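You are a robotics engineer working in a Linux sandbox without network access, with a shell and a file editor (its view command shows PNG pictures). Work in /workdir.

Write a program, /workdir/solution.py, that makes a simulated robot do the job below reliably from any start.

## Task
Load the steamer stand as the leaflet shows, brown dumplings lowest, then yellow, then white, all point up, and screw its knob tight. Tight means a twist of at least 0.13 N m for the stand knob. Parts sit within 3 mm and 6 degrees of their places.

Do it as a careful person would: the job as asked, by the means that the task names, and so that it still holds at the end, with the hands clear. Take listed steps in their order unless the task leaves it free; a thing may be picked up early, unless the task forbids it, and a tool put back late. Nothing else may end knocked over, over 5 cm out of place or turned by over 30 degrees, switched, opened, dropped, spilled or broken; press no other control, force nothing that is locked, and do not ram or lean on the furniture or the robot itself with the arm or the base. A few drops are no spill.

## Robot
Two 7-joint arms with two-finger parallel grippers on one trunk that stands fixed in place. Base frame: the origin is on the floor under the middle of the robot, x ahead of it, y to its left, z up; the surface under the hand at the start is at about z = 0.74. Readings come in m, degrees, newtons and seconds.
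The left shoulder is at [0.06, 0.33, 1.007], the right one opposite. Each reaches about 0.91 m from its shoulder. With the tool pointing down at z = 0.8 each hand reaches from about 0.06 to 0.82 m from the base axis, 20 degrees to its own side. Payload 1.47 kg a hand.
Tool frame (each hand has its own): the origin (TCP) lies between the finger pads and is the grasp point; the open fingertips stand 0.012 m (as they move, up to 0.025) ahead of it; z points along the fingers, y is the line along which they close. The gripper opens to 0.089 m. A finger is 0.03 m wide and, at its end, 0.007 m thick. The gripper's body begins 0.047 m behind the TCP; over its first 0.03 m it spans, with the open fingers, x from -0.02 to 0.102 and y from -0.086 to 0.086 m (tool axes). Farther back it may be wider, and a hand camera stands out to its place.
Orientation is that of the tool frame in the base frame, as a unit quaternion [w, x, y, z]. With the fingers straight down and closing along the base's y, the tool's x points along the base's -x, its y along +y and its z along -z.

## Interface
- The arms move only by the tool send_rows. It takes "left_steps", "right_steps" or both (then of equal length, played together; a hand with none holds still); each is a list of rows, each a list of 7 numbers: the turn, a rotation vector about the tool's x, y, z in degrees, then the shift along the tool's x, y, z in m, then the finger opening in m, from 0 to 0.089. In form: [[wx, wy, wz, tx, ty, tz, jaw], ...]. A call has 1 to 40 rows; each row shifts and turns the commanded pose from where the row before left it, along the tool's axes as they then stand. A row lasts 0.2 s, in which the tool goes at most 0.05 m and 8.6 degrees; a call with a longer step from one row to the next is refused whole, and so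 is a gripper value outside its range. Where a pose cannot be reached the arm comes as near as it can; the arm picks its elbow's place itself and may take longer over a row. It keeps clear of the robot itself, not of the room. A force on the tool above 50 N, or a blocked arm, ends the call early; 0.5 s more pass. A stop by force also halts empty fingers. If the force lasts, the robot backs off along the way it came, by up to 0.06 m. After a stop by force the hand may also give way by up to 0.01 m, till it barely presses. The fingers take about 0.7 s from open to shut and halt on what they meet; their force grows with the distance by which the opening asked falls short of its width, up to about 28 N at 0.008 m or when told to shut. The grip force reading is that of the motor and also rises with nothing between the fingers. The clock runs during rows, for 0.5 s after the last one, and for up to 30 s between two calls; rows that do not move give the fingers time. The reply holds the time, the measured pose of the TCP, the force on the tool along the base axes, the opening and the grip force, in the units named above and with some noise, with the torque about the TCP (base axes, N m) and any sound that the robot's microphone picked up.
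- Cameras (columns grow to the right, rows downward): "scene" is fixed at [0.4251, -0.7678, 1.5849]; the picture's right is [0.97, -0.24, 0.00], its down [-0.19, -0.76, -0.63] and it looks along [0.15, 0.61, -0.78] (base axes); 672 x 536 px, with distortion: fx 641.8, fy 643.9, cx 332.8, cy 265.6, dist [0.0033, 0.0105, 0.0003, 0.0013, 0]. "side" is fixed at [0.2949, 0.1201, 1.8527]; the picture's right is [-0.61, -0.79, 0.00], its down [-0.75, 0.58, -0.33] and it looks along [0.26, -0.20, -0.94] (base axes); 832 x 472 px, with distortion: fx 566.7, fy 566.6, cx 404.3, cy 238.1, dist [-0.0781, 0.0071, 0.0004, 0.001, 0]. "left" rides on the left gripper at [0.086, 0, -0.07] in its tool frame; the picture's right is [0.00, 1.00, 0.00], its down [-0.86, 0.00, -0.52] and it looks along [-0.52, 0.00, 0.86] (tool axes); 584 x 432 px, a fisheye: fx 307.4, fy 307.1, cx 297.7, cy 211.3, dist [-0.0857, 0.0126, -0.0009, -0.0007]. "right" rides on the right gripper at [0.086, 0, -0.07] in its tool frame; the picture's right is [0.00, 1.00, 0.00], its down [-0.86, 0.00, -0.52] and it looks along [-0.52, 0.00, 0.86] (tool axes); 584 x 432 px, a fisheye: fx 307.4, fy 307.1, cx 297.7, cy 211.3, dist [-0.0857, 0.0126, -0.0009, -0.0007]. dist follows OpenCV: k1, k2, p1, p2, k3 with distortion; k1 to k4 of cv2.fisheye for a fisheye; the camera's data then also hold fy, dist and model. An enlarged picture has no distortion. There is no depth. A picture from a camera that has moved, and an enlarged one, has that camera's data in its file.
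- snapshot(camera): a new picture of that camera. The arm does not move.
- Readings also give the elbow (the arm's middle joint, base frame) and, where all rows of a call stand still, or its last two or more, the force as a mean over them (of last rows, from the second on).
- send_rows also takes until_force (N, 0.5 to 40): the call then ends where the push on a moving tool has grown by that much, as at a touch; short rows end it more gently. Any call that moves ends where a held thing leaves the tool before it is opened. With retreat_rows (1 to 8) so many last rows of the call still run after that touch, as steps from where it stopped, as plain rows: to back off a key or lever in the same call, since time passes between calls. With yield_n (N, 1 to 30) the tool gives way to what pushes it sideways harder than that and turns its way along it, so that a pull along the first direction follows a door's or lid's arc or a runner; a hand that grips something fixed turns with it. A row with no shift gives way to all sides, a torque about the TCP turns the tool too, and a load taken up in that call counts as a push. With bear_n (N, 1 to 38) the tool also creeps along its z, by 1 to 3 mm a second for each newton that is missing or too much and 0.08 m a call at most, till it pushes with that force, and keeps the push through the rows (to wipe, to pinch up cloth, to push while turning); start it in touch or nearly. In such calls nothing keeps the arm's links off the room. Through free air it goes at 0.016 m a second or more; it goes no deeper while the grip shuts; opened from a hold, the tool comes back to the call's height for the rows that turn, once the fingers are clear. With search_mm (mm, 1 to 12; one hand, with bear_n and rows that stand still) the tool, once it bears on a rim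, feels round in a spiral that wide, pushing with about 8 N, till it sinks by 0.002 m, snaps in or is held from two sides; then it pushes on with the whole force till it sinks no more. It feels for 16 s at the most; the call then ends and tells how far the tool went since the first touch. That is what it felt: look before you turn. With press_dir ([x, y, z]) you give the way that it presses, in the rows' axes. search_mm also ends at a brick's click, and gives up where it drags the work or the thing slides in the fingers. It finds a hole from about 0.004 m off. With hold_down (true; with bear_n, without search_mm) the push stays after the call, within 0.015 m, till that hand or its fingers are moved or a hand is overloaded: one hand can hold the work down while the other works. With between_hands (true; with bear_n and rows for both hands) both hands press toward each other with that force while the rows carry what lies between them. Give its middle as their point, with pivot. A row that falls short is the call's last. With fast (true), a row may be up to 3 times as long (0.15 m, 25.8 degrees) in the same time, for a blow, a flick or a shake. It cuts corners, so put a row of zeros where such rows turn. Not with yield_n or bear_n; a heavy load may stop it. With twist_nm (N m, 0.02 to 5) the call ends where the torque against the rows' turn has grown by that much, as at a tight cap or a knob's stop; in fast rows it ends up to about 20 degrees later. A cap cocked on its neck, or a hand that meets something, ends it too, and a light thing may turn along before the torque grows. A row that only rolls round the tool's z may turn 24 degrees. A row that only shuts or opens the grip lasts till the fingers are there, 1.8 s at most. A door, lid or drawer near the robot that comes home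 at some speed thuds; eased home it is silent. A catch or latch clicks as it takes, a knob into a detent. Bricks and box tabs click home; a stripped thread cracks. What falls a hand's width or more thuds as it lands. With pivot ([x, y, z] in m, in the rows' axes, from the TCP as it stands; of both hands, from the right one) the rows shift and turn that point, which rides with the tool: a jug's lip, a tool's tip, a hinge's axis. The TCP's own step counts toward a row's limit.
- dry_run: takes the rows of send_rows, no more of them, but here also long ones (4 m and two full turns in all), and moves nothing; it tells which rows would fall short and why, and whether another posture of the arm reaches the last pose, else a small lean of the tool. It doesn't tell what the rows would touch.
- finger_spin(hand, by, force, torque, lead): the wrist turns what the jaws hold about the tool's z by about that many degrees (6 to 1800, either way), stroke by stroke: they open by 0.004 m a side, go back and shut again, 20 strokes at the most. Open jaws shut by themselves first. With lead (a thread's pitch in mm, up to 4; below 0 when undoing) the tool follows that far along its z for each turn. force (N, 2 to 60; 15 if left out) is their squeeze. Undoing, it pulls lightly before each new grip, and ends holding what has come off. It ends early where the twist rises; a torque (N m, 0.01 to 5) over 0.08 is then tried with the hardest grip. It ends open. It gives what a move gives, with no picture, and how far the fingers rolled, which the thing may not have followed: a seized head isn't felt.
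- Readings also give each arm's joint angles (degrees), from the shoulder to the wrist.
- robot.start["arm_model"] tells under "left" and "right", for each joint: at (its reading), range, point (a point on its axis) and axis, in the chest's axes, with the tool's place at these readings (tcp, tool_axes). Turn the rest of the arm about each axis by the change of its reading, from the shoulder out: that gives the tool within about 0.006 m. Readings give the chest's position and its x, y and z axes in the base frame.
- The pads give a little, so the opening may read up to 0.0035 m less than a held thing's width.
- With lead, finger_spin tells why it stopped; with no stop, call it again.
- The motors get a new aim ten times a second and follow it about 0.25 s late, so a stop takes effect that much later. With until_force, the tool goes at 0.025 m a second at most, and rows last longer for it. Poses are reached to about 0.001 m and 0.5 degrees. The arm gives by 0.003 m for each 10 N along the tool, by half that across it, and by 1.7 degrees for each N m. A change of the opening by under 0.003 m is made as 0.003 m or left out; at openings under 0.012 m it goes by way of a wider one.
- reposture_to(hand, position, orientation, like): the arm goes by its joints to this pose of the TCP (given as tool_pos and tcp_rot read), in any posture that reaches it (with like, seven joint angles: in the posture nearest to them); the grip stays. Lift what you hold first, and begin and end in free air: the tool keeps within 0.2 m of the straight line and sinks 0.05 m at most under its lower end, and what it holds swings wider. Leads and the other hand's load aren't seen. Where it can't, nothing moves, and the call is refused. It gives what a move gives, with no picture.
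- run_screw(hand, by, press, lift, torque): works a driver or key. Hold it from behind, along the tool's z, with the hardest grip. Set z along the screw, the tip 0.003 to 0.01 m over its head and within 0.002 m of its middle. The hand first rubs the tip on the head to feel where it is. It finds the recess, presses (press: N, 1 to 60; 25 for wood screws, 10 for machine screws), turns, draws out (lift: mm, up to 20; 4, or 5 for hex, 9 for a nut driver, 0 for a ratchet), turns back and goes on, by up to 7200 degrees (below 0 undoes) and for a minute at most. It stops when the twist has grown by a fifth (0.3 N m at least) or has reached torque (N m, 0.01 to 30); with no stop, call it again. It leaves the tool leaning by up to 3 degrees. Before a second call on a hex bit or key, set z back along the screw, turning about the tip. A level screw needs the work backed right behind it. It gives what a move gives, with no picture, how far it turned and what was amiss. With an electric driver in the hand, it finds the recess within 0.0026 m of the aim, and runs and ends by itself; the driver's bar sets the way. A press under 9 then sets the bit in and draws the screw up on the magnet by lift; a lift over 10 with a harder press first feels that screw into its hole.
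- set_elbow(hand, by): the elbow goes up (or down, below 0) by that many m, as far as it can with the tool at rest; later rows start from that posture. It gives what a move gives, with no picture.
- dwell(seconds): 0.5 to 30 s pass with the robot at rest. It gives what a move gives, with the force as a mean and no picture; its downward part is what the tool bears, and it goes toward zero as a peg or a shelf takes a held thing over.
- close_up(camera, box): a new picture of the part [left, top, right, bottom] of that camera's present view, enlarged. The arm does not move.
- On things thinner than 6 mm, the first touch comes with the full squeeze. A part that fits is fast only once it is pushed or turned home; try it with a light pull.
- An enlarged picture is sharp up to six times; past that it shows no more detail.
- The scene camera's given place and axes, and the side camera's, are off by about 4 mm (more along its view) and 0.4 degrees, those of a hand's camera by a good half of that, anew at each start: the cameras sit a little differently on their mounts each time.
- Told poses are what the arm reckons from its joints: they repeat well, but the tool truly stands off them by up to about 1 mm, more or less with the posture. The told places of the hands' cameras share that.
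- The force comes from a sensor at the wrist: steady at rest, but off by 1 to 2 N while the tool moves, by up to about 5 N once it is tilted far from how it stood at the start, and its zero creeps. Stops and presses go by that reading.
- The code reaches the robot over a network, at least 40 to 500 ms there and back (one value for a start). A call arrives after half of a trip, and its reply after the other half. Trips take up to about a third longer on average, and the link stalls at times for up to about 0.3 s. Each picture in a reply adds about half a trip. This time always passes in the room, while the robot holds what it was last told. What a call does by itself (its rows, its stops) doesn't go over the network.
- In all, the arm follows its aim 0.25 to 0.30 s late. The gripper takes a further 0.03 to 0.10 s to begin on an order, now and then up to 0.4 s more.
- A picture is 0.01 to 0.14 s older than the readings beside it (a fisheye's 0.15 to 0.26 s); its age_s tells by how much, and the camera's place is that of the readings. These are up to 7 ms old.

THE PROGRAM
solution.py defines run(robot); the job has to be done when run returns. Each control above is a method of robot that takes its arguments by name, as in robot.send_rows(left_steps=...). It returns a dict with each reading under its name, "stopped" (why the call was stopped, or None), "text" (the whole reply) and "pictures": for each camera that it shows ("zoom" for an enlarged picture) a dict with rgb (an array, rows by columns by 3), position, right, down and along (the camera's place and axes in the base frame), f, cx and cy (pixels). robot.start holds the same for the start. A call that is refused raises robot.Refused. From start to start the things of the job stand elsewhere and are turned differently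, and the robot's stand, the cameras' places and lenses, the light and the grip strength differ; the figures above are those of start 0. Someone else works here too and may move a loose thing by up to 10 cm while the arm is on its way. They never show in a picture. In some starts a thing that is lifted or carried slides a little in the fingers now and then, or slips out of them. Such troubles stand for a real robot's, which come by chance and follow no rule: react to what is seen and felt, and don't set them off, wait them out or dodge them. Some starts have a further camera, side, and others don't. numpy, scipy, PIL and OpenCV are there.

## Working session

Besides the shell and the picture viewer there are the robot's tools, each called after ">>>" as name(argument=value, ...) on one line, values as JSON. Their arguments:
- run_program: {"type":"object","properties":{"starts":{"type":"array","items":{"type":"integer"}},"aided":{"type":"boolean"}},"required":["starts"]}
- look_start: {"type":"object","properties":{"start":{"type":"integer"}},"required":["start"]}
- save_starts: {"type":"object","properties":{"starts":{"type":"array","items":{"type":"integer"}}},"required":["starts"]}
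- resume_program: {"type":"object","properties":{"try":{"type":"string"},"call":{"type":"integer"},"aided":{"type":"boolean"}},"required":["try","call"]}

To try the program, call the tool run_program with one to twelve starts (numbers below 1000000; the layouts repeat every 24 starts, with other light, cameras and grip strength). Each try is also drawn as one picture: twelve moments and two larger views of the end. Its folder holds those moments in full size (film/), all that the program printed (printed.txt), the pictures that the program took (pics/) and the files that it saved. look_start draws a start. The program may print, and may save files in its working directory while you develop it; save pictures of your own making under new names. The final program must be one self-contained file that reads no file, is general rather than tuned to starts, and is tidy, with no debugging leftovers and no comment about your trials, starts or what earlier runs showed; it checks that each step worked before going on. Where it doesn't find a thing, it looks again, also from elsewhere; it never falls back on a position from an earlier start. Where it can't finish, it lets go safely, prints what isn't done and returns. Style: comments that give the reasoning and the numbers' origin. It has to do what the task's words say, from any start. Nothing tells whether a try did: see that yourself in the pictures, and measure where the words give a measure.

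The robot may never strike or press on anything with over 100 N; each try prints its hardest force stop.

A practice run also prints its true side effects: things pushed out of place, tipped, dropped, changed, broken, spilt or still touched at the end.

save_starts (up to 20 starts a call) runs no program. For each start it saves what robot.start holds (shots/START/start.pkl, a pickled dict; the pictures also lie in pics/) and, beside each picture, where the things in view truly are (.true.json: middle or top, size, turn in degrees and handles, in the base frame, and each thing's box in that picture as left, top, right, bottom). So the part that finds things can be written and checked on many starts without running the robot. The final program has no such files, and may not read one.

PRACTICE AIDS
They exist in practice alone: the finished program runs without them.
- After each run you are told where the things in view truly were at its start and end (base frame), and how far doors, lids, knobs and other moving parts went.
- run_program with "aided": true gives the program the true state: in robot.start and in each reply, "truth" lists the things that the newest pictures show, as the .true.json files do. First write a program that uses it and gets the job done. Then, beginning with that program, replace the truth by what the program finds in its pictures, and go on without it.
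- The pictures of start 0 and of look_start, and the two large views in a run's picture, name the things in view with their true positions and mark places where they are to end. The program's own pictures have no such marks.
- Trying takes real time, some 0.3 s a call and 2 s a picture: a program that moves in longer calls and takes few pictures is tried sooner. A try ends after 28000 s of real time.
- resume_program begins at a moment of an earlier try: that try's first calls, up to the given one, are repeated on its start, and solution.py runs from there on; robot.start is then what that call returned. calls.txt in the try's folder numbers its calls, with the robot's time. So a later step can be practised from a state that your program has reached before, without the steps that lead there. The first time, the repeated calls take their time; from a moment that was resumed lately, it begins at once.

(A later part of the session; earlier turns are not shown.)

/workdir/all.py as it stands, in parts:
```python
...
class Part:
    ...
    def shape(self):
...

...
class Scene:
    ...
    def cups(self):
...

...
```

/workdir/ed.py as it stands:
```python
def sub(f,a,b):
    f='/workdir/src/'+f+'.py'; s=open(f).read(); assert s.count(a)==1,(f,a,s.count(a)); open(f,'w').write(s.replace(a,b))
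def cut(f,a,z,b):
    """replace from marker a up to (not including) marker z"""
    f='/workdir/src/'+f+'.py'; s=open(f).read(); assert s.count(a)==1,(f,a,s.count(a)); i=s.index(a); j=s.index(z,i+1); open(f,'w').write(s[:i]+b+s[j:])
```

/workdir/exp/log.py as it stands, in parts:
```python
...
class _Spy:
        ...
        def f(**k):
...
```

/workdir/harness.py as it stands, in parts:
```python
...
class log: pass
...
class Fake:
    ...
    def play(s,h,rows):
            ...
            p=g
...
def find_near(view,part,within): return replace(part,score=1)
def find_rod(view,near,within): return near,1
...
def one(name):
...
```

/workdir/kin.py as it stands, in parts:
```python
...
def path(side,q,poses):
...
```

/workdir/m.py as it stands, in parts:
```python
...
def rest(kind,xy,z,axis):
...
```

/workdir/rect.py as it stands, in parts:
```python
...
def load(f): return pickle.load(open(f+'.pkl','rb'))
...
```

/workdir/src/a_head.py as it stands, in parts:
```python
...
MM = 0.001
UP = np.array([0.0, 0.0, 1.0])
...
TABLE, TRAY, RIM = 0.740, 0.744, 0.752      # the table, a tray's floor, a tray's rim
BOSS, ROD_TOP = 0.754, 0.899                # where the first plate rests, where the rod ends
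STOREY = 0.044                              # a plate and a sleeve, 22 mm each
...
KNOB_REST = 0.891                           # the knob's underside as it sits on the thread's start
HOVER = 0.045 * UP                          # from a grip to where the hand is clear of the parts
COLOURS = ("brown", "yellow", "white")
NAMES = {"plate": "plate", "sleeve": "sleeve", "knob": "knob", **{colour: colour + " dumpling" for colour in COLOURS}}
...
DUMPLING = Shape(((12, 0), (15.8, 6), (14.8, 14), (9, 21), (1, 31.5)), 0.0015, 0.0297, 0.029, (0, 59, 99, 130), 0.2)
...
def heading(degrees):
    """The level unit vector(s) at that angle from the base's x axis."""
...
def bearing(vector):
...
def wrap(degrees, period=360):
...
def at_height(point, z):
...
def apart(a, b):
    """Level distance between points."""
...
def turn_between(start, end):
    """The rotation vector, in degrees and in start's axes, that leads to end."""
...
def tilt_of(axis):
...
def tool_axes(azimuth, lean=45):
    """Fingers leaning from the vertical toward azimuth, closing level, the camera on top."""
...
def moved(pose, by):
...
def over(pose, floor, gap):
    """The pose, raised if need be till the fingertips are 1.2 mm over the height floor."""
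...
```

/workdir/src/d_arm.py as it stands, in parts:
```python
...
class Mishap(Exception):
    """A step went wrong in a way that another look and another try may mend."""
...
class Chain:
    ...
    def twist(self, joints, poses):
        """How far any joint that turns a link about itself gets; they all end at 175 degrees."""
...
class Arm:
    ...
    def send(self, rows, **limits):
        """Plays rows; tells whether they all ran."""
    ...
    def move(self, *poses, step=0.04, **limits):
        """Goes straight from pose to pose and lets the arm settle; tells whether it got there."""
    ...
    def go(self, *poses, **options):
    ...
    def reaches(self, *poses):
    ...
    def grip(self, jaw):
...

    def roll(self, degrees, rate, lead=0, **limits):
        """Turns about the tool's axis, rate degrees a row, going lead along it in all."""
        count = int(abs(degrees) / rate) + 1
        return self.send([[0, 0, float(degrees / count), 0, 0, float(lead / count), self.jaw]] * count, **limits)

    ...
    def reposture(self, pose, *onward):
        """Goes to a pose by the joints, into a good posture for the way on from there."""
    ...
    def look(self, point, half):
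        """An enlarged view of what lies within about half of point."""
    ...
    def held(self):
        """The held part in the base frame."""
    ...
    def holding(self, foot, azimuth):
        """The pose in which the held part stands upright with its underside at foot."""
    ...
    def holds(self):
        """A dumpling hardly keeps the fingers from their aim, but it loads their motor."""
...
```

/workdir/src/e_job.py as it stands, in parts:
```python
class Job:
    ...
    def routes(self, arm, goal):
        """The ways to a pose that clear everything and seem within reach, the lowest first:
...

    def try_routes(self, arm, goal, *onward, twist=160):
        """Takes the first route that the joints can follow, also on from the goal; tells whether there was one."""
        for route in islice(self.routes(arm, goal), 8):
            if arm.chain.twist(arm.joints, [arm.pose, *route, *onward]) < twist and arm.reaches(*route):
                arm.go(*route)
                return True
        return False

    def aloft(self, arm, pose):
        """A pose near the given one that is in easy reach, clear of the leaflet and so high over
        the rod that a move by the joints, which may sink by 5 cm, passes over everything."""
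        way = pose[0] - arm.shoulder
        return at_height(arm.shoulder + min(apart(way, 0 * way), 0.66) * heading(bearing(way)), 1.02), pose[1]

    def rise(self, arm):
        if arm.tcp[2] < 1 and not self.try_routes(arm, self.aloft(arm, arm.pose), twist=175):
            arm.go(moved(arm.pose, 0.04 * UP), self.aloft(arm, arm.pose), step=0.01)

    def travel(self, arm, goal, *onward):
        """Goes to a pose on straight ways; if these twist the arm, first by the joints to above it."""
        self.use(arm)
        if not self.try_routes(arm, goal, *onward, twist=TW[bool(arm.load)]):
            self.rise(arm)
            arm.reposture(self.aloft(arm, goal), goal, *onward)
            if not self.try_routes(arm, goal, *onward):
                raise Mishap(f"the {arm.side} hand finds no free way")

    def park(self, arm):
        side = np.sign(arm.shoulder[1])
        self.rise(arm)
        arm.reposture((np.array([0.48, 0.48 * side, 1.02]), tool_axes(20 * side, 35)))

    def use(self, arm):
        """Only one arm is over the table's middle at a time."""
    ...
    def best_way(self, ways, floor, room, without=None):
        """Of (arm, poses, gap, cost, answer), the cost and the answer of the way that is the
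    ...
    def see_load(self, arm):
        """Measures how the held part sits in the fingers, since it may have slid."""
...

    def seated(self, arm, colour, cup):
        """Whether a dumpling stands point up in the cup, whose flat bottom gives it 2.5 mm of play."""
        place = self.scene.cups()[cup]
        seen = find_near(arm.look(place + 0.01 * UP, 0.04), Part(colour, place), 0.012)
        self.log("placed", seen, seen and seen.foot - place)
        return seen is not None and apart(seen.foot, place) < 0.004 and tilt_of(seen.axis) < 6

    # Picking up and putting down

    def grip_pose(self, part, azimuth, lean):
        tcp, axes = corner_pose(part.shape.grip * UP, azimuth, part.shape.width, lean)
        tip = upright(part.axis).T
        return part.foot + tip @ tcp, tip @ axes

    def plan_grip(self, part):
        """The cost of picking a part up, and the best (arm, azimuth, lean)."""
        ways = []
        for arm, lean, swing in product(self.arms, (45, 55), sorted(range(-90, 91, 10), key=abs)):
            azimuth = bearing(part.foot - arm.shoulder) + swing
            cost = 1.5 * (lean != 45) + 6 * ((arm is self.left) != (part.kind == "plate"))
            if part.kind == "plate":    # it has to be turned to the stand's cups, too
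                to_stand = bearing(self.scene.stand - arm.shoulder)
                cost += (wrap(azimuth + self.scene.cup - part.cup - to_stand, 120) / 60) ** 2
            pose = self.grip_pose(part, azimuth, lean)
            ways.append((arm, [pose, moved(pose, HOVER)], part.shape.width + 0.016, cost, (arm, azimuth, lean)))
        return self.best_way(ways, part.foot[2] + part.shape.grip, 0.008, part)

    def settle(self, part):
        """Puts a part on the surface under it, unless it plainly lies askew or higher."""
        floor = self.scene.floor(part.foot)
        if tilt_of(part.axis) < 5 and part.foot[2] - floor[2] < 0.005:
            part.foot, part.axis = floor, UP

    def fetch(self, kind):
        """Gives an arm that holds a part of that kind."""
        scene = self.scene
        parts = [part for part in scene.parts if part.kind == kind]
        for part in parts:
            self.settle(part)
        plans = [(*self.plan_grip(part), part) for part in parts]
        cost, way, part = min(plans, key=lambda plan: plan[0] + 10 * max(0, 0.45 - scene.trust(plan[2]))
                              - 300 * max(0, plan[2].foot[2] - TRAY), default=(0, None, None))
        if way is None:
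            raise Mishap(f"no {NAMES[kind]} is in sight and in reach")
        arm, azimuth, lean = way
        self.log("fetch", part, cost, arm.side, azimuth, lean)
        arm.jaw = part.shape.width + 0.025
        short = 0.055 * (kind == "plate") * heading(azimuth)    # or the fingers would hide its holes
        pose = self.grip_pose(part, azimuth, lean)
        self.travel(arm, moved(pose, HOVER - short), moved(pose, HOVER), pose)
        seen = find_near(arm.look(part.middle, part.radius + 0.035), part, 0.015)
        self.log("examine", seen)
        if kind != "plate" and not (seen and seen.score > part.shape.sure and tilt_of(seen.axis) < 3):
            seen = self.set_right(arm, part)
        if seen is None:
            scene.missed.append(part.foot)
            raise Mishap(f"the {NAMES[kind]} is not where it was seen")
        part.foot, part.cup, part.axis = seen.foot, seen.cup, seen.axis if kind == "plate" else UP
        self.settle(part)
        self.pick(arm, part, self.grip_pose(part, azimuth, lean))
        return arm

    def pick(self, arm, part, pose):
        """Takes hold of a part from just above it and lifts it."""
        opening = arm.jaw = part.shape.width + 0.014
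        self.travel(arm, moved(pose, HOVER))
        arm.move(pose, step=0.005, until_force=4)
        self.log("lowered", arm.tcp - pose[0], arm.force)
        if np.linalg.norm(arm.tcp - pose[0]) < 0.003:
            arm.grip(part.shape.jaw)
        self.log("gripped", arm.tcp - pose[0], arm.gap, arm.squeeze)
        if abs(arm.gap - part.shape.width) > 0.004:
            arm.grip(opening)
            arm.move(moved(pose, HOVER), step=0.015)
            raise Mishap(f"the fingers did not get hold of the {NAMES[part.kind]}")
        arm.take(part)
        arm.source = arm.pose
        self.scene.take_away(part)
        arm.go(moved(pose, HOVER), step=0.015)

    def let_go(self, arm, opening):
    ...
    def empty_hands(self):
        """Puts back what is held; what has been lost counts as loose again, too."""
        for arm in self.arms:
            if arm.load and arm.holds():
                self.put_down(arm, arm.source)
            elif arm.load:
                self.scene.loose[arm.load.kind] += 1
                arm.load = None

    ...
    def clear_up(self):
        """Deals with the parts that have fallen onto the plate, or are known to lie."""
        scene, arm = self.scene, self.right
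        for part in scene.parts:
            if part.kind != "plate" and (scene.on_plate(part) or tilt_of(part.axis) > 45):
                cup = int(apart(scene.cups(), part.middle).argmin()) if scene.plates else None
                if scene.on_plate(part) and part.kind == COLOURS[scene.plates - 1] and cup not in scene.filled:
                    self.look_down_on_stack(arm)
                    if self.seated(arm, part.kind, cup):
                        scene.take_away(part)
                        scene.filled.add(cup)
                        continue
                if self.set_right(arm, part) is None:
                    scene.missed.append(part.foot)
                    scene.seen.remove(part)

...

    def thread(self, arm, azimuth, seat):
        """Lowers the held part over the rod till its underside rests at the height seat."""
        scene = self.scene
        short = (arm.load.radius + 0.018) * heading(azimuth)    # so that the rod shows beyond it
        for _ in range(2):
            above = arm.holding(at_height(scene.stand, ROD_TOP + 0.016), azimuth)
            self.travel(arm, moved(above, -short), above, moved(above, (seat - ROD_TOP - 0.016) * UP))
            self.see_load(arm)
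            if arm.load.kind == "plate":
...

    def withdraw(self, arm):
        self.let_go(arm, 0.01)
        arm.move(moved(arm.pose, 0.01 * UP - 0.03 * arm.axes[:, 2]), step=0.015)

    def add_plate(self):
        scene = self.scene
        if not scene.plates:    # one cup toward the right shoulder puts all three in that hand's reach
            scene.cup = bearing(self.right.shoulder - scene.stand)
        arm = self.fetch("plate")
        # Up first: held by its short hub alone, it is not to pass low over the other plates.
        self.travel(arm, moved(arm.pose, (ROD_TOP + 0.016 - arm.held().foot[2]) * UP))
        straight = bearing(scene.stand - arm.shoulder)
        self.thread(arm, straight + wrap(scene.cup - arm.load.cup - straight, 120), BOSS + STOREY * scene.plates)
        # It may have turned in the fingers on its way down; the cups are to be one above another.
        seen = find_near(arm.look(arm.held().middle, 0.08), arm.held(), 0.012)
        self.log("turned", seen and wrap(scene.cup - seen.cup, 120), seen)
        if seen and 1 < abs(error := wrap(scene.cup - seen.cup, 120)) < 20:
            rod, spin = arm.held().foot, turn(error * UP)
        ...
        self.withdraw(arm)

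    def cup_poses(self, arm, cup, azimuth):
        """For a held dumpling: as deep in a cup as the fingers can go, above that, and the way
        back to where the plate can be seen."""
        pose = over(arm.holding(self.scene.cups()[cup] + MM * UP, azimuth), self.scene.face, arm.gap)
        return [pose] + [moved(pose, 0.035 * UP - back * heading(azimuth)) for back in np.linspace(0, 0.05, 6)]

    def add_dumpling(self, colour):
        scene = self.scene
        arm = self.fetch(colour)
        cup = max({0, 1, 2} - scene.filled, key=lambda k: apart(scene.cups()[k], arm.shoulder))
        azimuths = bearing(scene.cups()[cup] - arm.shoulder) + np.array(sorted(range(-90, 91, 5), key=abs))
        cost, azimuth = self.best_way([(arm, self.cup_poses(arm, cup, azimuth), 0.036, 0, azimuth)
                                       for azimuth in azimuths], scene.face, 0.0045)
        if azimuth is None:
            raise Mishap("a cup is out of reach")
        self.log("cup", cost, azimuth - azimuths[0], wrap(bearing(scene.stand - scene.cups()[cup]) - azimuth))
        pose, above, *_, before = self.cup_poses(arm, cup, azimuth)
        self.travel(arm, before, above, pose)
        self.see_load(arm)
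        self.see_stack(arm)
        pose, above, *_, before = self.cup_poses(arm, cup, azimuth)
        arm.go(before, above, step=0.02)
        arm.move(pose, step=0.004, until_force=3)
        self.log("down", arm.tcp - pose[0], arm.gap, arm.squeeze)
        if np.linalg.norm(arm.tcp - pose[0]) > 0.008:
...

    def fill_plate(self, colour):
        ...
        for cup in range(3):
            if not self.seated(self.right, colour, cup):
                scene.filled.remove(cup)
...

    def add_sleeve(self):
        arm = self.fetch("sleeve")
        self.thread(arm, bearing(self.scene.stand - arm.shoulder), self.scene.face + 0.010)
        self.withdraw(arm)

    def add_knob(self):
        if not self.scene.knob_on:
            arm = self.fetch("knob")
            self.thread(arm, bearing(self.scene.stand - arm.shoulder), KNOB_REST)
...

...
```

```bash
cd /workdir; for s in 25 28 29 30; do echo == $s; grep -E ' (seat|over|rod|MISHAP|STOPPED) ' runs/034_start$s/log.txt | cut -c1-170 | head -60; done | head -150
```

```text
== 25
61 98s v13 rod [0.0001 0.0007 0.1590] 0.5419
63 103s v13 over [0.0003 0.0001 -0.0082] [0.1579 0.3102 0.0845]
64 111s v13 seat -0.0005 [0.1000 0.7000 0.8000] 0.0160
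140 230s v30 MISHAP a brown dumpling has been disturbed
205 331s v49 rod [0.0001 -0.0006 0.1590] 0.3466
207 334s v49 over [0.0000 0.0006 -0.0077] [0.3412 0.2789 0.0389]
208 341s v49 seat 0.0003 [0.2000 -0.1000 0.9000] 0.0160
230 372s v52 rod [-0.0006 0.0015 0.1590] 0.5825
232 376s v52 over [0.0005 -0.0007 -0.0073] [-0.2824 0.2181 0.1014]
233 381s v52 seat -0.0006 [-0.3000 1.3000 1.2000] 0.0156
322 521s v72 rod [0.0000 -0.0008 0.1590] 0.3795
324 525s v72 over [0.0001 0.0002 -0.0078] [0.2881 0.2812 0.1803]
325 530s v72 seat -0.0001 [0.3000 -0.2000 0.7000] 0.0160
347 560s v75 rod [-0.0007 0.0021 0.1590] 0.5811
349 564s v75 over [0.0000 -0.0001 -0.0082] [-0.0287 0.0201 0.1006]
350 568s v75 seat -0.0005 [-0.3000 0.7000 1.2000] 0.0160
410 675s v85 STOPPED stopped in row 3 (right hand): the held thing left the tool; the commanded pose is now the  measured one
410 675s v85 MISHAP the right hand did not get through (stopped in row 3 (right hand): the held thing left the
468 776s v98 STOPPED stopped in row 11 (right hand): the held thing left the tool; the commanded pose is now th e measured one
490 801s v106 rod [-0.0004 -0.0003 0.1590] 0.4194
492 805s v106 over [-0.0005 -0.0002 -0.0074] [-0.1377 -0.1785 -0.0796]
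493 808s v106 seat 0.0001 [0.0000 0.1000 1.3000] 0.0160
507 828s v109 rod [-0.0001 -0.0001 0.1590] 0.4163
509 831s v109 over [0.0002 0.0005 -0.0079] [-0.1027 0.1311 0.1487]
510 833s v109 seat 0.0005 [0.0000 0.0000 0.6000] 0.0300
529 865s v111 STOPPED stopped in row 11 (left hand): the torque grew by the amount asked; the commanded pose is  now the measured one
614 1021s v111 STOPPED stopped in row 14 (left hand): the torque grew by the amount asked; the commanded pose is  now the measured one
== 28
61 97s v13 rod [0.0002 -0.0000 0.1590] 0.5284
63 102s v13 over [-0.0001 -0.0003 -0.0070] [0.0174 0.4434 -0.1308]
64 109s v13 seat -0.0003 [0.3000 1.1000 -0.4000] 0.0159
141 230s v30 MISHAP a brown dumpling has been disturbed
207 336s v49 rod [0.0000 0.0002 0.1590] 0.3617
209 339s v49 over [0.0003 -0.0004 -0.0079] [0.1536 -0.0632 -0.0608]
210 346s v49 seat 0.0003 [0.9000 -0.2000 0.8000] 0.0155
230 378s v50 STOPPED stopped in row 11 (left hand): the force on the tool passed its limit at 74 N (the reading s are from after the stop); the commanded pose is now the 
230 378s v50 MISHAP the left hand did not get through (stopped in row 11 (left hand): the force on the tool pa
232 380s v50 STOPPED stopped in row 1 (left hand): the force on the tool passed its limit at 62 N (the readings  are from after the stop); the commanded pose is now the m
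232 380s v50 MISHAP the left hand did not get through (stopped in row 1 (left hand): the force on the tool pas
257 416s v54 MISHAP the right hand did not get through (out of reach)
316 503s v67 rod [-0.0000 -0.0005 0.1590] 0.4366
318 507s v67 over [-0.0002 -0.0004 -0.0081] [-0.1186 -0.3316 0.0753]
319 513s v67 seat -0.0002 [0.3000 0.9000 0.2000] 0.0155
336 537s v69 STOPPED stopped in row 2 (right hand): the held thing left the tool; the commanded pose is now the  measured one
336 537s v69 MISHAP the right hand did not get through (stopped in row 2 (right hand): the held thing left the
436 702s v91 MISHAP the yellow dumpling is not where it was seen
491 789s v105 MISHAP the yellow dumpling is not where it was seen
530 833s v115 MISHAP no yellow dumpling is in sight and in reach
586 937s v129 MISHAP the yellow dumpling is not where it was seen
641 1022s v143 MISHAP the yellow dumpling is not where it was seen
696 1109s v157 MISHAP the yellow dumpling is not where it was seen
751 1194s v171 MISHAP the yellow dumpling is not where it was seen
806 1282s v185 MISHAP the yellow dumpling is not where it was seen
== 29
61 90s v13 rod [-0.0005 -0.0012 0.1590] 0.5342
63 95s v13 over [-0.0016 -0.0017 -0.0095] [-0.1519 -0.2861 0.4010]
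64 102s v13 seat -0.0014 [0.1000 0.1000 0.1000] 0.0160
103 164s v19 STOPPED stopped in row 2 (right hand): the held thing left the tool; the commanded pose is now the  measured one
103 164s v19 MISHAP the right hand did not get through (stopped in row 2 (right hand): the held thing left the
177 288s v34 STOPPED stopped in row 2 (right hand): the held thing left the tool; the commanded pose is now the  measured one
177 288s v34 MISHAP the right hand did not get through (stopped in row 2 (right hand): the held thing left the
257 400s v55 rod [-0.0003 0.0007 0.1590] 0.4143
259 403s v55 over [0.0002 0.0002 -0.0082] [0.0188 0.0359 -0.1178]
260 410s v55 seat 0.0001 [-0.1000 -0.7000 0.0000] 0.0157
281 438s v58 rod [-0.0007 0.0007 0.1590] 0.4865
283 441s v58 over [-0.0008 0.0011 -0.0081] [-0.1304 0.3250 0.0928]
284 447s v58 seat 0.0001 [0.0000 -0.1000 0.9000] 0.0160
373 584s v78 rod [0.0001 0.0003 0.1590] 0.3450
375 587s v78 over [-0.0004 -0.0004 -0.0071] [0.1178 -0.2399 0.1962]
376 591s v78 seat -0.0003 [-0.1000 -0.8000 -0.1000] 0.0160
396 623s v79 STOPPED stopped in row 12 (left hand): the force on the tool passed its limit at 79 N (the reading s are from after the stop); the commanded pose is now the 
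396 623s v79 MISHAP the left hand did not get through (stopped in row 12 (left hand): the force on the tool pa
398 624s v79 STOPPED stopped in row 1 (left hand): the force on the tool passed its limit at 80 N (the readings  are from after the stop); the commanded pose is now the m
398 624s v79 MISHAP the left hand did not get through (stopped in row 1 (left hand): the force on the tool pas
400 626s v79 STOPPED stopped in row 1 (left hand): the force on the tool passed its limit at 85 N (the readings  are from after the stop); the commanded pose is now the m
400 626s v79 MISHAP the left hand did not get through (stopped in row 1 (left hand): the force on the tool pas
402 628s v79 STOPPED stopped in row 3 (left hand): the force on the tool passed its limit at 74 N (the readings  are from after the stop); the commanded pose is now the m
402 628s v79 MISHAP the left hand did not get through (stopped in row 3 (left hand): the force on the tool pas
404 628s v79 STOPPED stopped in row 1 (left hand): the force on the tool passed its limit at 66 N (the readings  are from after the stop); the commanded pose is now the m
404 628s v79 MISHAP the left hand did not get through (stopped in row 1 (left hand): the force on the tool pas
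406 631s v79 MISHAP the left hand did not get through (out of reach)
431 665s v83 MISHAP the right hand did not get through (out of reach)
490 748s v96 rod [0.0000 -0.0002 0.1590] 0.4732
492 751s v96 over [0.0003 -0.0003 -0.0079] [0.0497 0.2063 0.1704]
493 755s v96 seat 0.0003 [0.0000 0.1000 0.2000] 0.0160
582 891s v116 rod [-0.0002 -0.0001 0.1590] 0.4600
584 894s v116 over [-0.0003 0.0001 -0.0082] [0.0318 -0.1119 -0.1556]
585 897s v116 seat 0.0004 [0.0000 -1.2000 0.2000] 0.0160
599 916s v119 rod [-0.0011 0.0014 0.1590] 0.4181
601 919s v119 over [-0.0005 -0.0006 -0.0074] [-0.3695 0.0028 -0.0263]
602 920s v119 seat 0.0084 [0.5000 0.1000 0.1000] 0.0300
607 923s v121 rod [0.0013 -0.0017 0.1590] 0.4133
609 926s v121 over [0.0005 -0.0000 -0.0078] [0.0376 0.3567 0.2730]
610 928s v121 seat 0.0018 [-0.1000 0.2000 0.2000] 0.0300
685 1061s v123 STOPPED stopped in row 3 (left hand): the torque grew by the amount asked; the commanded pose is n ow the measured one
== 30
61 100s v13 rod [-0.0001 -0.0000 0.1590] 0.5734
63 105s v13 over [0.0003 0.0002 -0.0076] [0.0632 -0.1493 -0.1318]
64 112s v13 seat -0.0004 [0.0000 -0.1000 -0.5000] 0.0161
153 254s v33 rod [-0.0000 -0.0002 0.1590] 0.3777
155 258s v33 over [0.0001 -0.0005 -0.0074] [-0.1378 0.1281 -0.2485]
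156 265s v33 seat -0.0004 [1.1000 -1.1000 -0.2000] 0.0161
178 294s v36 rod [0.0009 -0.0002 0.1590] 0.4446
180 299s v36 over [-0.0000 -0.0007 -0.0077] [-0.1361 -0.0753 0.1970]
181 304s v36 seat -0.0005 [-1.0000 -0.6000 -0.3000] 0.0161
270 445s v56 rod [0.0003 -0.0003 0.1590] 0.3360
272 448s v56 over [0.0000 0.0003 -0.0083] [-0.2950 -0.4327 0.0178]
273 453s v56 seat -0.0007 [1.2000 -1.1000 -0.2000] 0.0161
293 487s v57 STOPPED stopped in row 13 (left hand): the force on the tool passed its limit at 70 N (the reading s are from after the stop); the commanded pose is now the 
293 487s v57 MISHAP the left hand did not get through (stopped in row 13 (left hand): the force on the tool pa
295 489s v57 STOPPED stopped in row 1 (left hand): the force on the tool passed its limit at 86 N (the readings  are from after the stop); the commanded pose is now the m
295 489s v57 MISHAP the left hand did not get through (stopped in row 1 (left hand): the force on the tool pas
297 493s v57 MISHAP the left hand did not get through (out of reach)
322 528s v61 MISHAP the right hand did not get through (out of reach)
381 618s v74 rod [-0.0004 0.0004 0.1590] 0.5459
383 622s v74 over [0.0001 -0.0009 -0.0076] [-0.0137 -0.1204 -0.1653]
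384 623s v74 seat 0.0548 [-0.3000 -0.8000 -1.1000] 0.0156
389 627s v76 rod [-0.0000 -0.0005 0.1590] 0.5423
391 631s v76 over [-0.0000 -0.0003 -0.0077] [0.2302 0.0396 -0.0859]
392 633s v76 seat 0.0552 [-0.8000 -0.3000 -1.2000] 0.0156
393 634s v76 MISHAP the plate did not go down the rod
456 737s v89 rod [-0.0002 0.0004 0.1590] 0.4349
458 742s v89 over [-0.0002 -0.0002 -0.0086] [0.5038 0.2269 -0.0817]
459 743s v89 seat 0.0564 [0.1000 -0.2000 -1.7000] 0.0161
464 747s v91 rod [-0.0002 -0.0002 0.1590] 0.5021
466 751s v91 over [-0.0002 -0.0002 -0.0080] [0.0664 -0.2263 -0.2230]
467 752s v91 seat 0.0562 [0.3000 0.1000 -1.5000] 0.0161
468 754s v91 MISHAP the plate did not go down the rod
531 851s v104 rod [-0.0002 0.0000 0.1590] 0.5381
533 855s v104 over [0.0003 -0.0010 -0.0072] [0.1461 0.0775 -0.1053]
534 857s v104 seat 0.0564 [0.4000 -0.2000 -0.7000] 0.0156
539 861s v106 rod [0.0002 0.0001 0.1590] 0.5515
541 865s v106 over [0.0002 -0.0002 -0.0080] [0.1352 0.0138 0.1972]
542 866s v106 seat 0.0559 [0.0000 -0.4000 -0.9000] 0.0156
543 868s v106 MISHAP the plate did not go down the rod
606 968s v119 rod [-0.0002 0.0006 0.1590] 0.6672
608 972s v119 over [0.0007 -0.0004 -0.0081] [-0.3284 -0.0466 0.1119]
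609 974s v119 seat 0.0549 [0.1000 -0.5000 -1.0000] 0.0156
614 978s v121 rod [0.0004 -0.0006 0.1590] 0.5581
616 982s v121 over [-0.0001 0.0002 -0.0069] [-0.1720 0.0055 -0.1247]
617 986s v121 seat -0.0003 [-0.2000 -0.6000 -0.4000] 0.0156
706 1128s v141 rod [0.0003 0.0001 0.1590] 0.4215
708 1131s v141 over [0.0002 0.0003 -0.0081] [0.0624 0.0001 -0.1248]
709 1134s v141 seat -0.0005 [0.9000 -1.5000 -0.1000] 0.0161
732 1166s v147 rod [0.0000 0.0006 0.1590] 0.4064
734 1169s v147 over [-0.0008 0.0005 -0.0075] [-0.0012 -0.2397 -0.0305]
735 1171s v147 seat 0.0007 [0.6000 -1.7000 -0.3000] 0.0293
810 1316s v149 STOPPED stopped in row 3 (left hand): the torque grew by the amount asked; the commanded pose is n ow the measured one
```

```bash
cd /workdir; cat > /tmp/e1.py <<'EOF'
import sys; sys.path.insert(0,'/workdir')
from ed import *
cut('e_job','    def try_routes(','    def park(','''    def try_routes(self, arm, goal, *onward, twist=160):
        """Takes the first route that the joints can follow, also on from the goal; tells whether there was one."""
        for route in islice(self.routes(arm, goal), 8):
            if arm.chain.twist(arm.joints, [arm.pose, *route, *onward]) < twist and arm.reaches(*route):
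                arm.go(*route)
                return True
        return False

    def aloft(self, arm, pose):
        """A pose near the given one that is in easy reach, clear of the leaflet and so high over
        the rod that a move by the joints, which may sink by 5 cm, passes over everything."""
        way = pose[0] - arm.shoulder
        return at_height(arm.shoulder + min(apart(way, 0 * way), 0.66) * heading(bearing(way)), 1.02), pose[1]

    def rise(self, arm):
        """Goes aloft; another lean of the hand may spare the arm a twist on the way."""
        tcp, axes = self.aloft(arm, arm.pose)
        goals = [(tcp, axes)] + [(tcp, tool_axes(arm.azimuth, lean)) for lean in (25, 65, 5)]
        if arm.tcp[2] < 1 and not any(self.try_routes(arm, goal, twist=twist) for twist in (CALM, 165) for goal in goals):
            arm.go(moved(arm.pose, 0.04 * UP), (tcp, axes), step=0.01)

    def travel(self, arm, goal, *onward):
        """Goes to a pose on straight ways; if these or the ways onward would twist the arm,
        first by the joints to above it."""
        self.use(arm)
        if not self.try_routes(arm, goal, *onward, twist=CALM + 15 * bool(arm.load)):
            self.rise(arm)
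            arm.reposture(self.aloft(arm, goal), goal, *onward)
            if not self.try_routes(arm, goal, *onward):
                raise Mishap(f"the {arm.side} hand finds no free way")

''')
cut('e_job','    def seated(','    # Picking up','''    def seated(self, arm, colour, cup, doubt=1):
        """Whether a dumpling stands point up in the cup, whose flat bottom gives it 2.5 mm of play.
        Its lean is good to 3 degrees from straight above, and to doubt times that from aside."""
        place = self.scene.cups()[cup]
        seen = find_near(arm.look(place + 0.01 * UP, 0.04), Part(colour, place), 0.012)
        self.log("placed", seen, seen and seen.foot - place)
        return seen is not None and apart(seen.foot, place) < 0.005 and tilt_of(seen.axis) < 3 + 3 * doubt

''')
sub('e_job','if self.seated(arm, part.kind, cup):','if self.seated(arm, part.kind, cup, doubt=3):')
sub('e_job','if not self.seated(self.right, colour, cup):','if not self.seated(self.right, colour, cup, doubt=3):')
cut('e_job','    def plan_grip(','    def settle(','''    def plan_grip(self, part, seat, arrivals):
        """The cost of picking a part up, and the best (arm, azimuth, lean, pose at its seat).
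        Each arm would come to the seat from its azimuth in arrivals, which a plate's cups alter."""
        ways = []
        for arm, lean, swing in product(arrivals, (45, 55), sorted(range(-90, 91, 10), key=abs)):
            azimuth, arrival = bearing(part.foot - arm.shoulder) + swing, arrivals[arm]
            if part.kind == "plate":
                arrival += wrap(azimuth + self.scene.cup - part.cup - arrival, 120)
            cost = 1.5 * (lean != 45) + 6 * ((arm is self.left) != (part.kind == "plate"))
            cost += (wrap(arrival - bearing(seat - arm.shoulder) - SW[part.kind == "plate"] * swing) / 60) ** 2
            pose, last = self.grip_pose(part, azimuth, lean), self.grip_pose(Part(part.kind, seat), arrival, lean)
            ways.append((arm, [pose, moved(pose, HOVER)], part.shape.width + 0.016, cost, (arm, azimuth, lean, last)))
        return self.best_way(ways, part.foot[2] + part.shape.grip, 0.008, part)

''')
sub('e_job','''    def fetch(self, kind):
        """Gives an arm that holds a part of that kind."""
        scene = self.scene
''','''    def fetch(self, kind, seat, arrivals=None):
        """Gives an arm that holds a part of that kind, in a posture that suits the way to its seat."""
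        scene = self.scene
        arrivals = arrivals or {arm: bearing(seat - arm.shoulder) for arm in self.arms}
''')
sub('e_job','(*self.plan_grip(part), part)','(*self.plan_grip(part, seat, arrivals), part)')
sub('e_job','        arm, azimuth, lean = way\n','        arm, azimuth, lean, last = way\n')
sub('e_job','''        self.travel(arm, moved(pose, HOVER - short), moved(pose, HOVER), pose)
''','''        high = last[0][2] + 0.04 if part.shape is DUMPLING else last[0][2] - seat[2] + ROD_TOP + 0.016
        across = [(at_height(tcp, high), axes) for tcp, axes in (pose, last)]
        self.travel(arm, moved(pose, HOVER - short), moved(pose, HOVER), pose, *across, last)
''')
sub('e_job','''            arm.grip(part.shape.jaw)
        self.log("gripped", arm.tcp - pose[0], arm.gap, arm.squeeze)
        if abs(arm.gap - part.shape.width) > 0.004:
''','''            arm.grip(part.shape.jaw)
            self.log("closed", arm.gap, arm.squeeze)
            arm.rest()    # fingers that have overshot on a soft dumpling come back, and may then hold nothing
        self.log("gripped", arm.tcp - pose[0], arm.gap, arm.squeeze)
        if abs(arm.gap - part.shape.width) > 0.004 or arm.squeeze < 0.5:
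''')
sub('e_job','''        self.travel(arm, moved(pose, HOVER))
        arm.move(pose, step=0.005, until_force=4)
        self.let_go(arm, 0.014)
''','''        if pose is not arm.source or apart(arm.tcp, pose[0]) > 0.005:
            self.travel(arm, moved(pose, HOVER))
        arm.move(pose, step=0.005, until_force=4)
        self.let_go(arm, 0.014)
''')
sub('e_job','''        """Puts back what is held; what has been lost counts as loose again, too."""
        for arm in self.arms:
            if arm.load and arm.holds():
''','''        """Puts back what is held; what has been lost counts as loose again, too. A dumpling
        may still hang between fingers that no longer feel it, so it is always brought back."""
        for arm in self.arms:
            if arm.load and (arm.holds() or arm.load.shape is DUMPLING):
''')
cut('e_job','    def thread(','    def withdraw(','''    def feel_in(self, arm):
        """Eases the held part's bore over the rod's tip; tells whether it went. Their chamfers catch
        2.5 mm of error, if the hand yields to their push. Each blocked step adds 5 N."""
        idle = arm.force
        for _ in range(12):
            push = arm.force - idle
            self.log("feel", arm.held().foot[2] - ROD_TOP, push)
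            if push[2] > 9 or arm.held().foot[2] < ROD_TOP - 0.005:
                break
            arm.move(moved(arm.pose, MM * (0.4 * (push[2] > 1.5) * at_height(push, 0) - 1.5 * UP)))
        return arm.held().foot[2] < ROD_TOP - 0.005

    def thread(self, arm, azimuth, seat):
        """Lowers the held part over the rod till its underside rests at the height seat."""
        scene = self.scene
        short = (arm.load.radius + 0.018) * heading(azimuth)    # so that the rod shows beyond it
        for _ in range(2):
            above = arm.holding(at_height(scene.stand, ROD_TOP + 0.016), azimuth)
            self.travel(arm, moved(above, -short), above, moved(above, (seat - ROD_TOP - 0.016) * UP))
            self.see_load(arm)
            if arm.load.kind == "plate":
                azimuth += wrap(scene.cup - arm.load.cup - azimuth, 120)
            top = at_height(scene.stand, ROD_TOP)
            top, score = find_rod(arm.look(top, 0.02), top, 0.008)
            self.log("rod", top - scene.stand, score)
            if score < 0.27:
                raise Mishap("the rod is not where it was")
            scene.stand = at_height(top, TABLE)
            above = arm.holding(top + 0.016 * UP, azimuth)
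            arm.go(above, step=0.02)
            arm.move(moved(above, -0.014 * UP), step=0.004, until_force=8)    # takes out what the long step missed
            self.log("over", arm.tcp - above[0], turn_between(above[1], arm.axes))
            if not arm.holds():
                break
            if self.feel_in(arm):
                # A snug bore binds at 3 N now and then, so only 8 N count as a touch.
                arm.move(moved(arm.pose, (seat - 0.009 - arm.held().foot[2]) * UP), step=0.005, until_force=8)
                early = arm.held().foot[2] - seat    # by as much as it has slid down in the fingers
                self.log("seat", early, arm.force, arm.gap)
                if -0.005 < early < 0.011 or not arm.holds():    # if it slips out now, the rod leads it home
                    return
            arm.go((at_height(arm.tcp, above[0][2]), arm.axes), step=0.01)
        raise Mishap(f"the {NAMES[arm.load.kind]} did not go down the rod")

''')
sub('e_job','''        arm = self.fetch("plate")
''','''        seat = BOSS + STOREY * scene.plates
        arm = self.fetch("plate", at_height(scene.stand, seat))
''')
sub('e_job','120), BOSS + STOREY * scene.plates)','120), seat)')
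cut('e_job','    def cup_poses(','        pose, above, *_, before = self.cup_poses(arm, cup, azimuth)\n        self.travel','''    def cup_poses(self, arm, cup, azimuth):
        """For a dumpling as it is held, or will be: as deep in a cup as the fingers can go,
        above that, and the way back to where the plate can be seen."""
        foot = self.scene.cups()[cup] + MM * UP
        pose = arm.holding(foot, azimuth) if arm.load else self.grip_pose(Part("white", foot), azimuth, 45)
        pose = over(pose, self.scene.face, DUMPLING.width)
        return [pose] + [moved(pose, 0.035 * UP - back * heading(azimuth)) for back in np.linspace(0, 0.05, 6)]

    def plan_cup(self, arm, cup):
        """The azimuth from which the arm best gets past the rod and the other dumplings, or None."""
        azimuths = bearing(self.scene.cups()[cup] - arm.shoulder) + np.array(sorted(range(-90, 91, 5), key=abs))
        return self.best_way([(arm, self.cup_poses(arm, cup, azimuth), 0.036, 0, azimuth) for azimuth in azimuths],
                             self.scene.face, 0.0045)[1]

    def add_dumpling(self, colour):
        scene = self.scene
        cup = max({0, 1, 2} - scene.filled, key=lambda k: apart(scene.cups()[k], self.right.shoulder))
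        arrivals = {arm: azimuth for arm in self.arms if (azimuth := self.plan_cup(arm, cup)) is not None}
        arm = self.fetch(colour, scene.cups()[cup], arrivals)
        azimuth = self.plan_cup(arm, cup)
        if azimuth is None:
            raise Mishap("a cup is out of reach")
        self.log("cup", wrap(azimuth - bearing(scene.stand - arm.shoulder)), wrap(bearing(scene.stand - scene.cups()[cup]) - azimuth))
''')
sub('e_job','''        arm = self.fetch("sleeve")
        self.thread(arm, bearing(self.scene.stand - arm.shoulder), self.scene.face + 0.010)
''','''        seat = self.scene.face + 0.010
        arm = self.fetch("sleeve", at_height(self.scene.stand, seat))
        self.thread(arm, bearing(self.scene.stand - arm.shoulder), seat)
''')
sub('e_job','self.fetch("knob")','self.fetch("knob", at_height(self.scene.stand, KNOB_REST))')
sub('d_arm','''    def roll(self''','''    def rest(self):
        self.send([[0, 0, 0, 0, 0, 0, self.jaw]] * 3)

    def roll(self''')
sub('a_head','COLOURS = (','CALM = 125                                  # degrees of a joint\'s twist that leave a safe margin to its end\nCOLOURS = (')
EOF
python3 /tmp/e1.py && sed -i "s/^import os; TW=.*/import os; SW=eval(os.environ.get('SW','1,0')); CALM=int(os.environ.get('CALM',125))/" harness.py && time python3 harness.py 12
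```

```text
25 max j 138 (ladd_plate>thread) n>130: 12 smin 0.007 thread dq 125 elbow 1.05 hops 18 ['white', 'white'] calls 364 cpu 51 []
28 max j 132 (radd_dumpling>fetch>pick>pick) n>130: 4 smin 0.008 thread dq 101 elbow 1.03 hops 16 ['plate', 'yellow', 'plate', 'white'] calls 360 cpu 41 []
29 max j 138 (radd_sleeve>fetch>travel) n>130: 5 smin 0.004 thread dq 145 elbow 1.08 hops 21 ['brown', 'plate', 'white', 'white', 'sleeve'] calls 369 cpu 51 []
30 max j 138 (ladd_plate>fetch>travel) n>130: 6 smin 0.012 thread dq 91 elbow 1.03 hops 17 ['plate', 'brown', 'brown', 'yellow', 'white'] calls 364 cpu 45 []
24 max j 130 (r_dumpling>fetch>pick>pick>travel) n>130: 1 smin 0.006 thread dq 85 elbow 1.09 hops 22 ['brown', 'brown', 'yellow', 'yellow', 'white', 'white', 'sleeve'] calls 368 cpu 45 []
27 max j 142 (radd_knob>fetch>travel>rise) n>130: 8 smin 0.002 thread dq 76 elbow 1.14 hops 26 ['plate', 'brown', 'brown', 'plate', 'yellow', 'yellow', 'white'] calls 377 cpu 57 []
26 max j 154 (rling>fetch>pick>pick>travel>rise) n>130: 2 smin 0.002 thread dq 74 elbow 1.03 hops 12 ['brown', 'plate', 'white'] calls 353 cpu 34 []
32 max j 154 (ladd_plate>fetch>travel) n>130: 14 smin 0.006 thread dq 67 elbow 1.02 hops 22 ['brown', 'yellow', 'white', 'white', 'sleeve'] calls 370 cpu 43 []
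33 max j 150 (ladd_plate>thread) n>130: 11 smin 0.009 thread dq 83 elbow 1.04 hops 23 ['brown', 'brown', 'plate', 'yellow', 'white'] calls 375 cpu 53 []
35 max j 121 (ladd_plate>fetch>pick>pick) n>130: 0 smin 0.012 thread dq 58 elbow 0.99 hops 10 ['brown', 'white'] calls 350 cpu 30 []
37 max j 139 (ladd_plate>fetch>travel) n>130: 9 smin 0.009 thread dq 63 elbow 1.02 hops 20 ['plate', 'brown', 'yellow', 'white', 'white'] calls 366 cpu 45 []
38 max j 144 (radd_dumpling>fetch>travel) n>130: 1 smin 0.013 thread dq 44 elbow 1.04 hops 9 ['brown'] calls 346 cpu 36 []
real	4m32.531s
user	8m39.023s
sys	0m13.021s
```

```bash
cd /workdir; cat > t29.py <<'EOF'
from dev import *
res=pickle.load(open('harness.pk','rb'))
for name,rec,rep,bad,t,calls,hops in res[:int(sys.argv[1])]:
    for i,r in enumerate(rec):
        if r[0].endswith('travel>rise') and 'fetch' not in r[0] and 'survey' not in r[0]:
            h=[h for h in hops if np.allclose(h[3],r[10])]
            if not h: continue
            h=h[0]; S=np.array([.06,.33*(1 if h[7]=='left' else -1),0]); f=lambda p:'r%.2f b%.0f sw%.0f'%(apart(p[0],S),bearing(p[0]-S),wrap(bearing(p[1][:,1])+90-bearing(p[0]-S)))
            print(name[9:],h[2],r[9].round().astype(int),f(h[5]),'->',f(h[6]),h[4].round().astype(int))
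EOF
sed -i '1a import sys' t29.py; python3 t29.py 12
```

```text
25 white [  14   15   -2  132  123   18 -139] r0.52 b11 sw20 -> r0.66 b41 sw-85 [ 55  44   3  54 -46  91 104]
25 white [ 52  18 -11 154  42 -37  -3] r0.46 b22 sw-20 -> r0.66 b26 sw85 [  13   44   -3   54   46   92 -104]
25 False [  32   15   12  116  111  -10 -106] r0.59 b34 sw0 -> r0.66 b34 sw0 [ 32  12   2 115  -2   8   1]
28 plate [ 13  10 -10 129  27  -4 -23] r0.61 b1 sw-0 -> r0.50 b-20 sw2 [ 50 -21 -33 145 -47  10  38]
28 False [ 81  51 -62 117 -59 -41  81] r0.62 b40 sw-0 -> r0.66 b40 sw-0 [ 38  12   2 115  -2   8   1]
28 yellow [ 39  21   8 149  68 -43 -16] r0.45 b21 sw-30 -> r0.66 b46 sw-69 [ 57  31   4  76 -49  74  99]
28 plate [ 36  22 -53 116  81  19 -74] r0.63 b15 sw-10 -> r0.50 b-21 sw7 [ 76 -30 -53 141 -73  26  62]
28 white [  19   15   -2  131  123   17 -139] r0.52 b17 sw20 -> r0.66 b46 sw-69 [ 57  31   4  76 -49  74  99]
29 brown [  9  32  -1 124 -92 -41  36] r0.51 b33 sw41 -> r0.66 b32 sw85 [  18   44   -3   54   46   91 -103]
29 plate [-27  12  22 123  46   1 -53] r0.62 b10 sw-10 -> r0.49 b-24 sw7 [ 74 -30 -50 143 -71  25  61]
29 white [  17   16   -1  130 -123   17  139] r0.53 b16 sw-20 -> r0.66 b32 sw85 [  18   44   -3   54   46   91 -103]
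29 white [ 16  20  -9 151 -49 -40  13] r0.47 b26 sw20 -> r0.66 b47 sw-85 [ 60  44   3  54 -46  91 103]
29 sleeve [ 90 -49 -89 162  43 -23 -98] r0.41 b8 sw30 -> r0.66 b39 sw0 [ 39  11   0 116   0   8   0]
30 plate [ -1 -11   0 154   0  -8   0] r0.49 b1 sw0 -> r0.52 b-25 sw4 [ 69 -19 -46 140 -58  14  50]
30 brown [  3  36   1 113 -98 -39  45] r0.55 b27 sw40 -> r0.66 b29 sw85 [  15   44   -3   54   46   91 -104]
30 brown [ 28  69  17  47 112 -54 -91] r0.66 b19 sw-40 -> r0.66 b44 sw-85 [ 57  44   3  54 -46  91 104]
30 yellow [  14   11    0  137 -126   18  143] r0.50 b13 sw-20 -> r0.66 b44 sw-85 [ 57  44   3  54 -46  91 104]
30 white [-47  45  64 132  39 -22 -80] r0.58 b11 sw20 -> r0.66 b44 sw-85 [ 57  44   3  54 -46  91 104]
24 brown [-21  32  -1 123 -93 -40  37] r0.51 b3 sw41 -> r0.65 b17 sw85 [   3   42   -3   58   46   91 -105]
24 brown [ 38  25   6 139  86 -44 -23] r0.45 b14 sw-41 -> r0.65 b32 sw-85 [ 46  42   3  58 -46  91 105]
24 yellow [-14  34   0 119 -95 -40  40] r0.53 b11 sw40 -> r0.65 b17 sw85 [   3   42   -3   58   46   91 -105]
24 yellow [ 22  27   6 134 100 -48 -26] r0.43 b-4 sw-51 -> r0.65 b32 sw-85 [ 46  42   3  58 -46  91 105]
24 white [ 59  44 -62 131 -36 -21  76] r0.58 b3 sw-20 -> r0.65 b17 sw85 [   3   42   -3   58   46   91 -105]
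24 white [-16  23  -6 143 -51 -37  18] r0.51 b-4 sw20 -> r0.65 b32 sw-85 [ 46  42   3  58 -46  91 105]
24 sleeve [  68  -54  -87  160   54  -26 -109] r0.42 b-16 sw31 -> r0.61 b24 sw0 [ 24   2   0 127   0   6   0]
27 plate [ -3   2   2 130  71  14 -84] r0.57 b2 sw-20 -> r0.52 b-38 sw14 [ 95 -24 -54 137 -73  29  70]
27 brown [-15  28  -3 132 -89 -42  29] r0.48 b9 sw41 -> r0.60 b24 sw90 [  10   32   -5   73   45   92 -113]
27 brown [ 61  26  -6 136 103 -44 -26] r0.41 b22 sw-51 -> r0.60 b41 sw-90 [ 54  32   5  73 -45  92 113]
27 plate [ 14   4   1 128 -71  14  84] r0.57 b-15 sw20 -> r0.52 b-33 sw-20 [ 33 -13   0 138  51  19 -64]
27 yellow [ -7  30  -2 128 -90 -42  32] r0.49 b17 sw41 -> r0.60 b24 sw90 [  10   32   -5   73   45   92 -113]
27 yellow [ 40  28  -4 132 115 -49 -27] r0.39 b2 sw-61 -> r0.60 b41 sw-90 [ 54  32   5  73 -45  92 113]
27 white [-77  40  74 156  20 -30 -63] r0.47 b1 sw20 -> r0.60 b41 sw-90 [ 54  32   5  73 -45  92 113]
26 brown [  3  30   1 128 -77 -35  31] r0.54 b26 sw30 -> r0.66 b27 sw69 [ 16  31  -4  76  49  74 -99]
26 plate [ -4   0  22 131 110 -20 -91] r0.50 b-1 sw10 -> r0.57 b-23 sw-5 [-19  -6  45 133  37   8 -36]
26 white [-49  46  67 132  44 -24 -85] r0.57 b10 sw20 -> r0.66 b40 sw-69 [ 51  31   4  76 -49  74  99]
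32 brown [  0  28  -3 132 -89 -42  29] r0.48 b24 sw41 -> r0.66 b24 sw85 [  10   44   -3   54   46   91 -104]
32 yellow [  -3   38    1  110 -100  -39   48] r0.56 b20 sw40 -> r0.66 b24 sw85 [  10   44   -3   54   46   91 -104]
32 white [ 67  44 -59 128 -38 -20  77] r0.60 b14 sw-20 -> r0.66 b24 sw85 [  10   44   -3   54   46   91 -104]
32 white [   8   15   -2  132  123   18 -139] r0.52 b6 sw20 -> r0.66 b38 sw-85 [ 52  44   3  54 -46  91 104]
32 sleeve [ 79 -49 -89 162  44 -23 -98] r0.42 b-4 sw30 -> r0.65 b31 sw0 [ 31  11   0 116   0   8   0]
33 brown [ -5  29  -3 130 -90 -42  31] r0.49 b19 sw41 -> r0.64 b34 sw90 [  20   45   -3   52   45   96 -107]
33 brown [ 67  23  -4 142  87 -41 -20] r0.43 b32 sw-41 -> r0.64 b50 sw-90 [ 64  45   3  52 -45  96 107]
33 plate [-109   21   89  137  -73    2   44] r0.53 b10 sw-10 -> r0.44 b-29 sw8 [ 46 -33 -20 155 -52  17  49]
33 yellow [ 52  32   1 124  92 -41 -36] r0.51 b28 sw-40 -> r0.64 b50 sw-90 [ 64  45   3  52 -45  96 107]
33 white [-95 -34 114 157  -5 -29  47] r0.47 b12 sw-20 -> r0.64 b34 sw90 [  20   45   -3   52   45   96 -107]
35 brown [ 51  45 -52 125 -69 -62  46] r0.53 b26 sw30 -> r0.66 b26 sw69 [ 15  31  -4  76  49  74 -99]
35 white [-52  50  71 132  50 -27 -93] r0.57 b10 sw20 -> r0.66 b39 sw-69 [ 50  31   4  77 -49  74  99]
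37 plate [  4 -18   0 160   0  -7   0] r0.46 b-4 sw0 -> r0.55 b-31 sw8 [ 69 -10 -40 135 -50  12  49]
37 brown [  0  28  -3 131 -89 -42  30] r0.48 b24 sw41 -> r0.66 b24 sw85 [  10   44   -3   55   46   91 -104]
37 yellow [  -3   38    1  110 -100  -39   48] r0.56 b20 sw40 -> r0.66 b24 sw85 [  10   44   -3   55   46   91 -104]
37 white [ 59  43 -52 121 -36 -15  73] r0.63 b13 sw-20 -> r0.66 b24 sw85 [  10   44   -3   55   46   91 -104]
37 white [   8   15   -2  132  123   18 -139] r0.52 b6 sw20 -> r0.66 b39 sw-85 [ 53  44   3  55 -46  92 104]
38 brown [ -17   33   -4  121 -103  -47   36] r0.48 b8 sw51 -> r0.66 b18 sw85 [   4   44   -3   54   46   92 -104]
```

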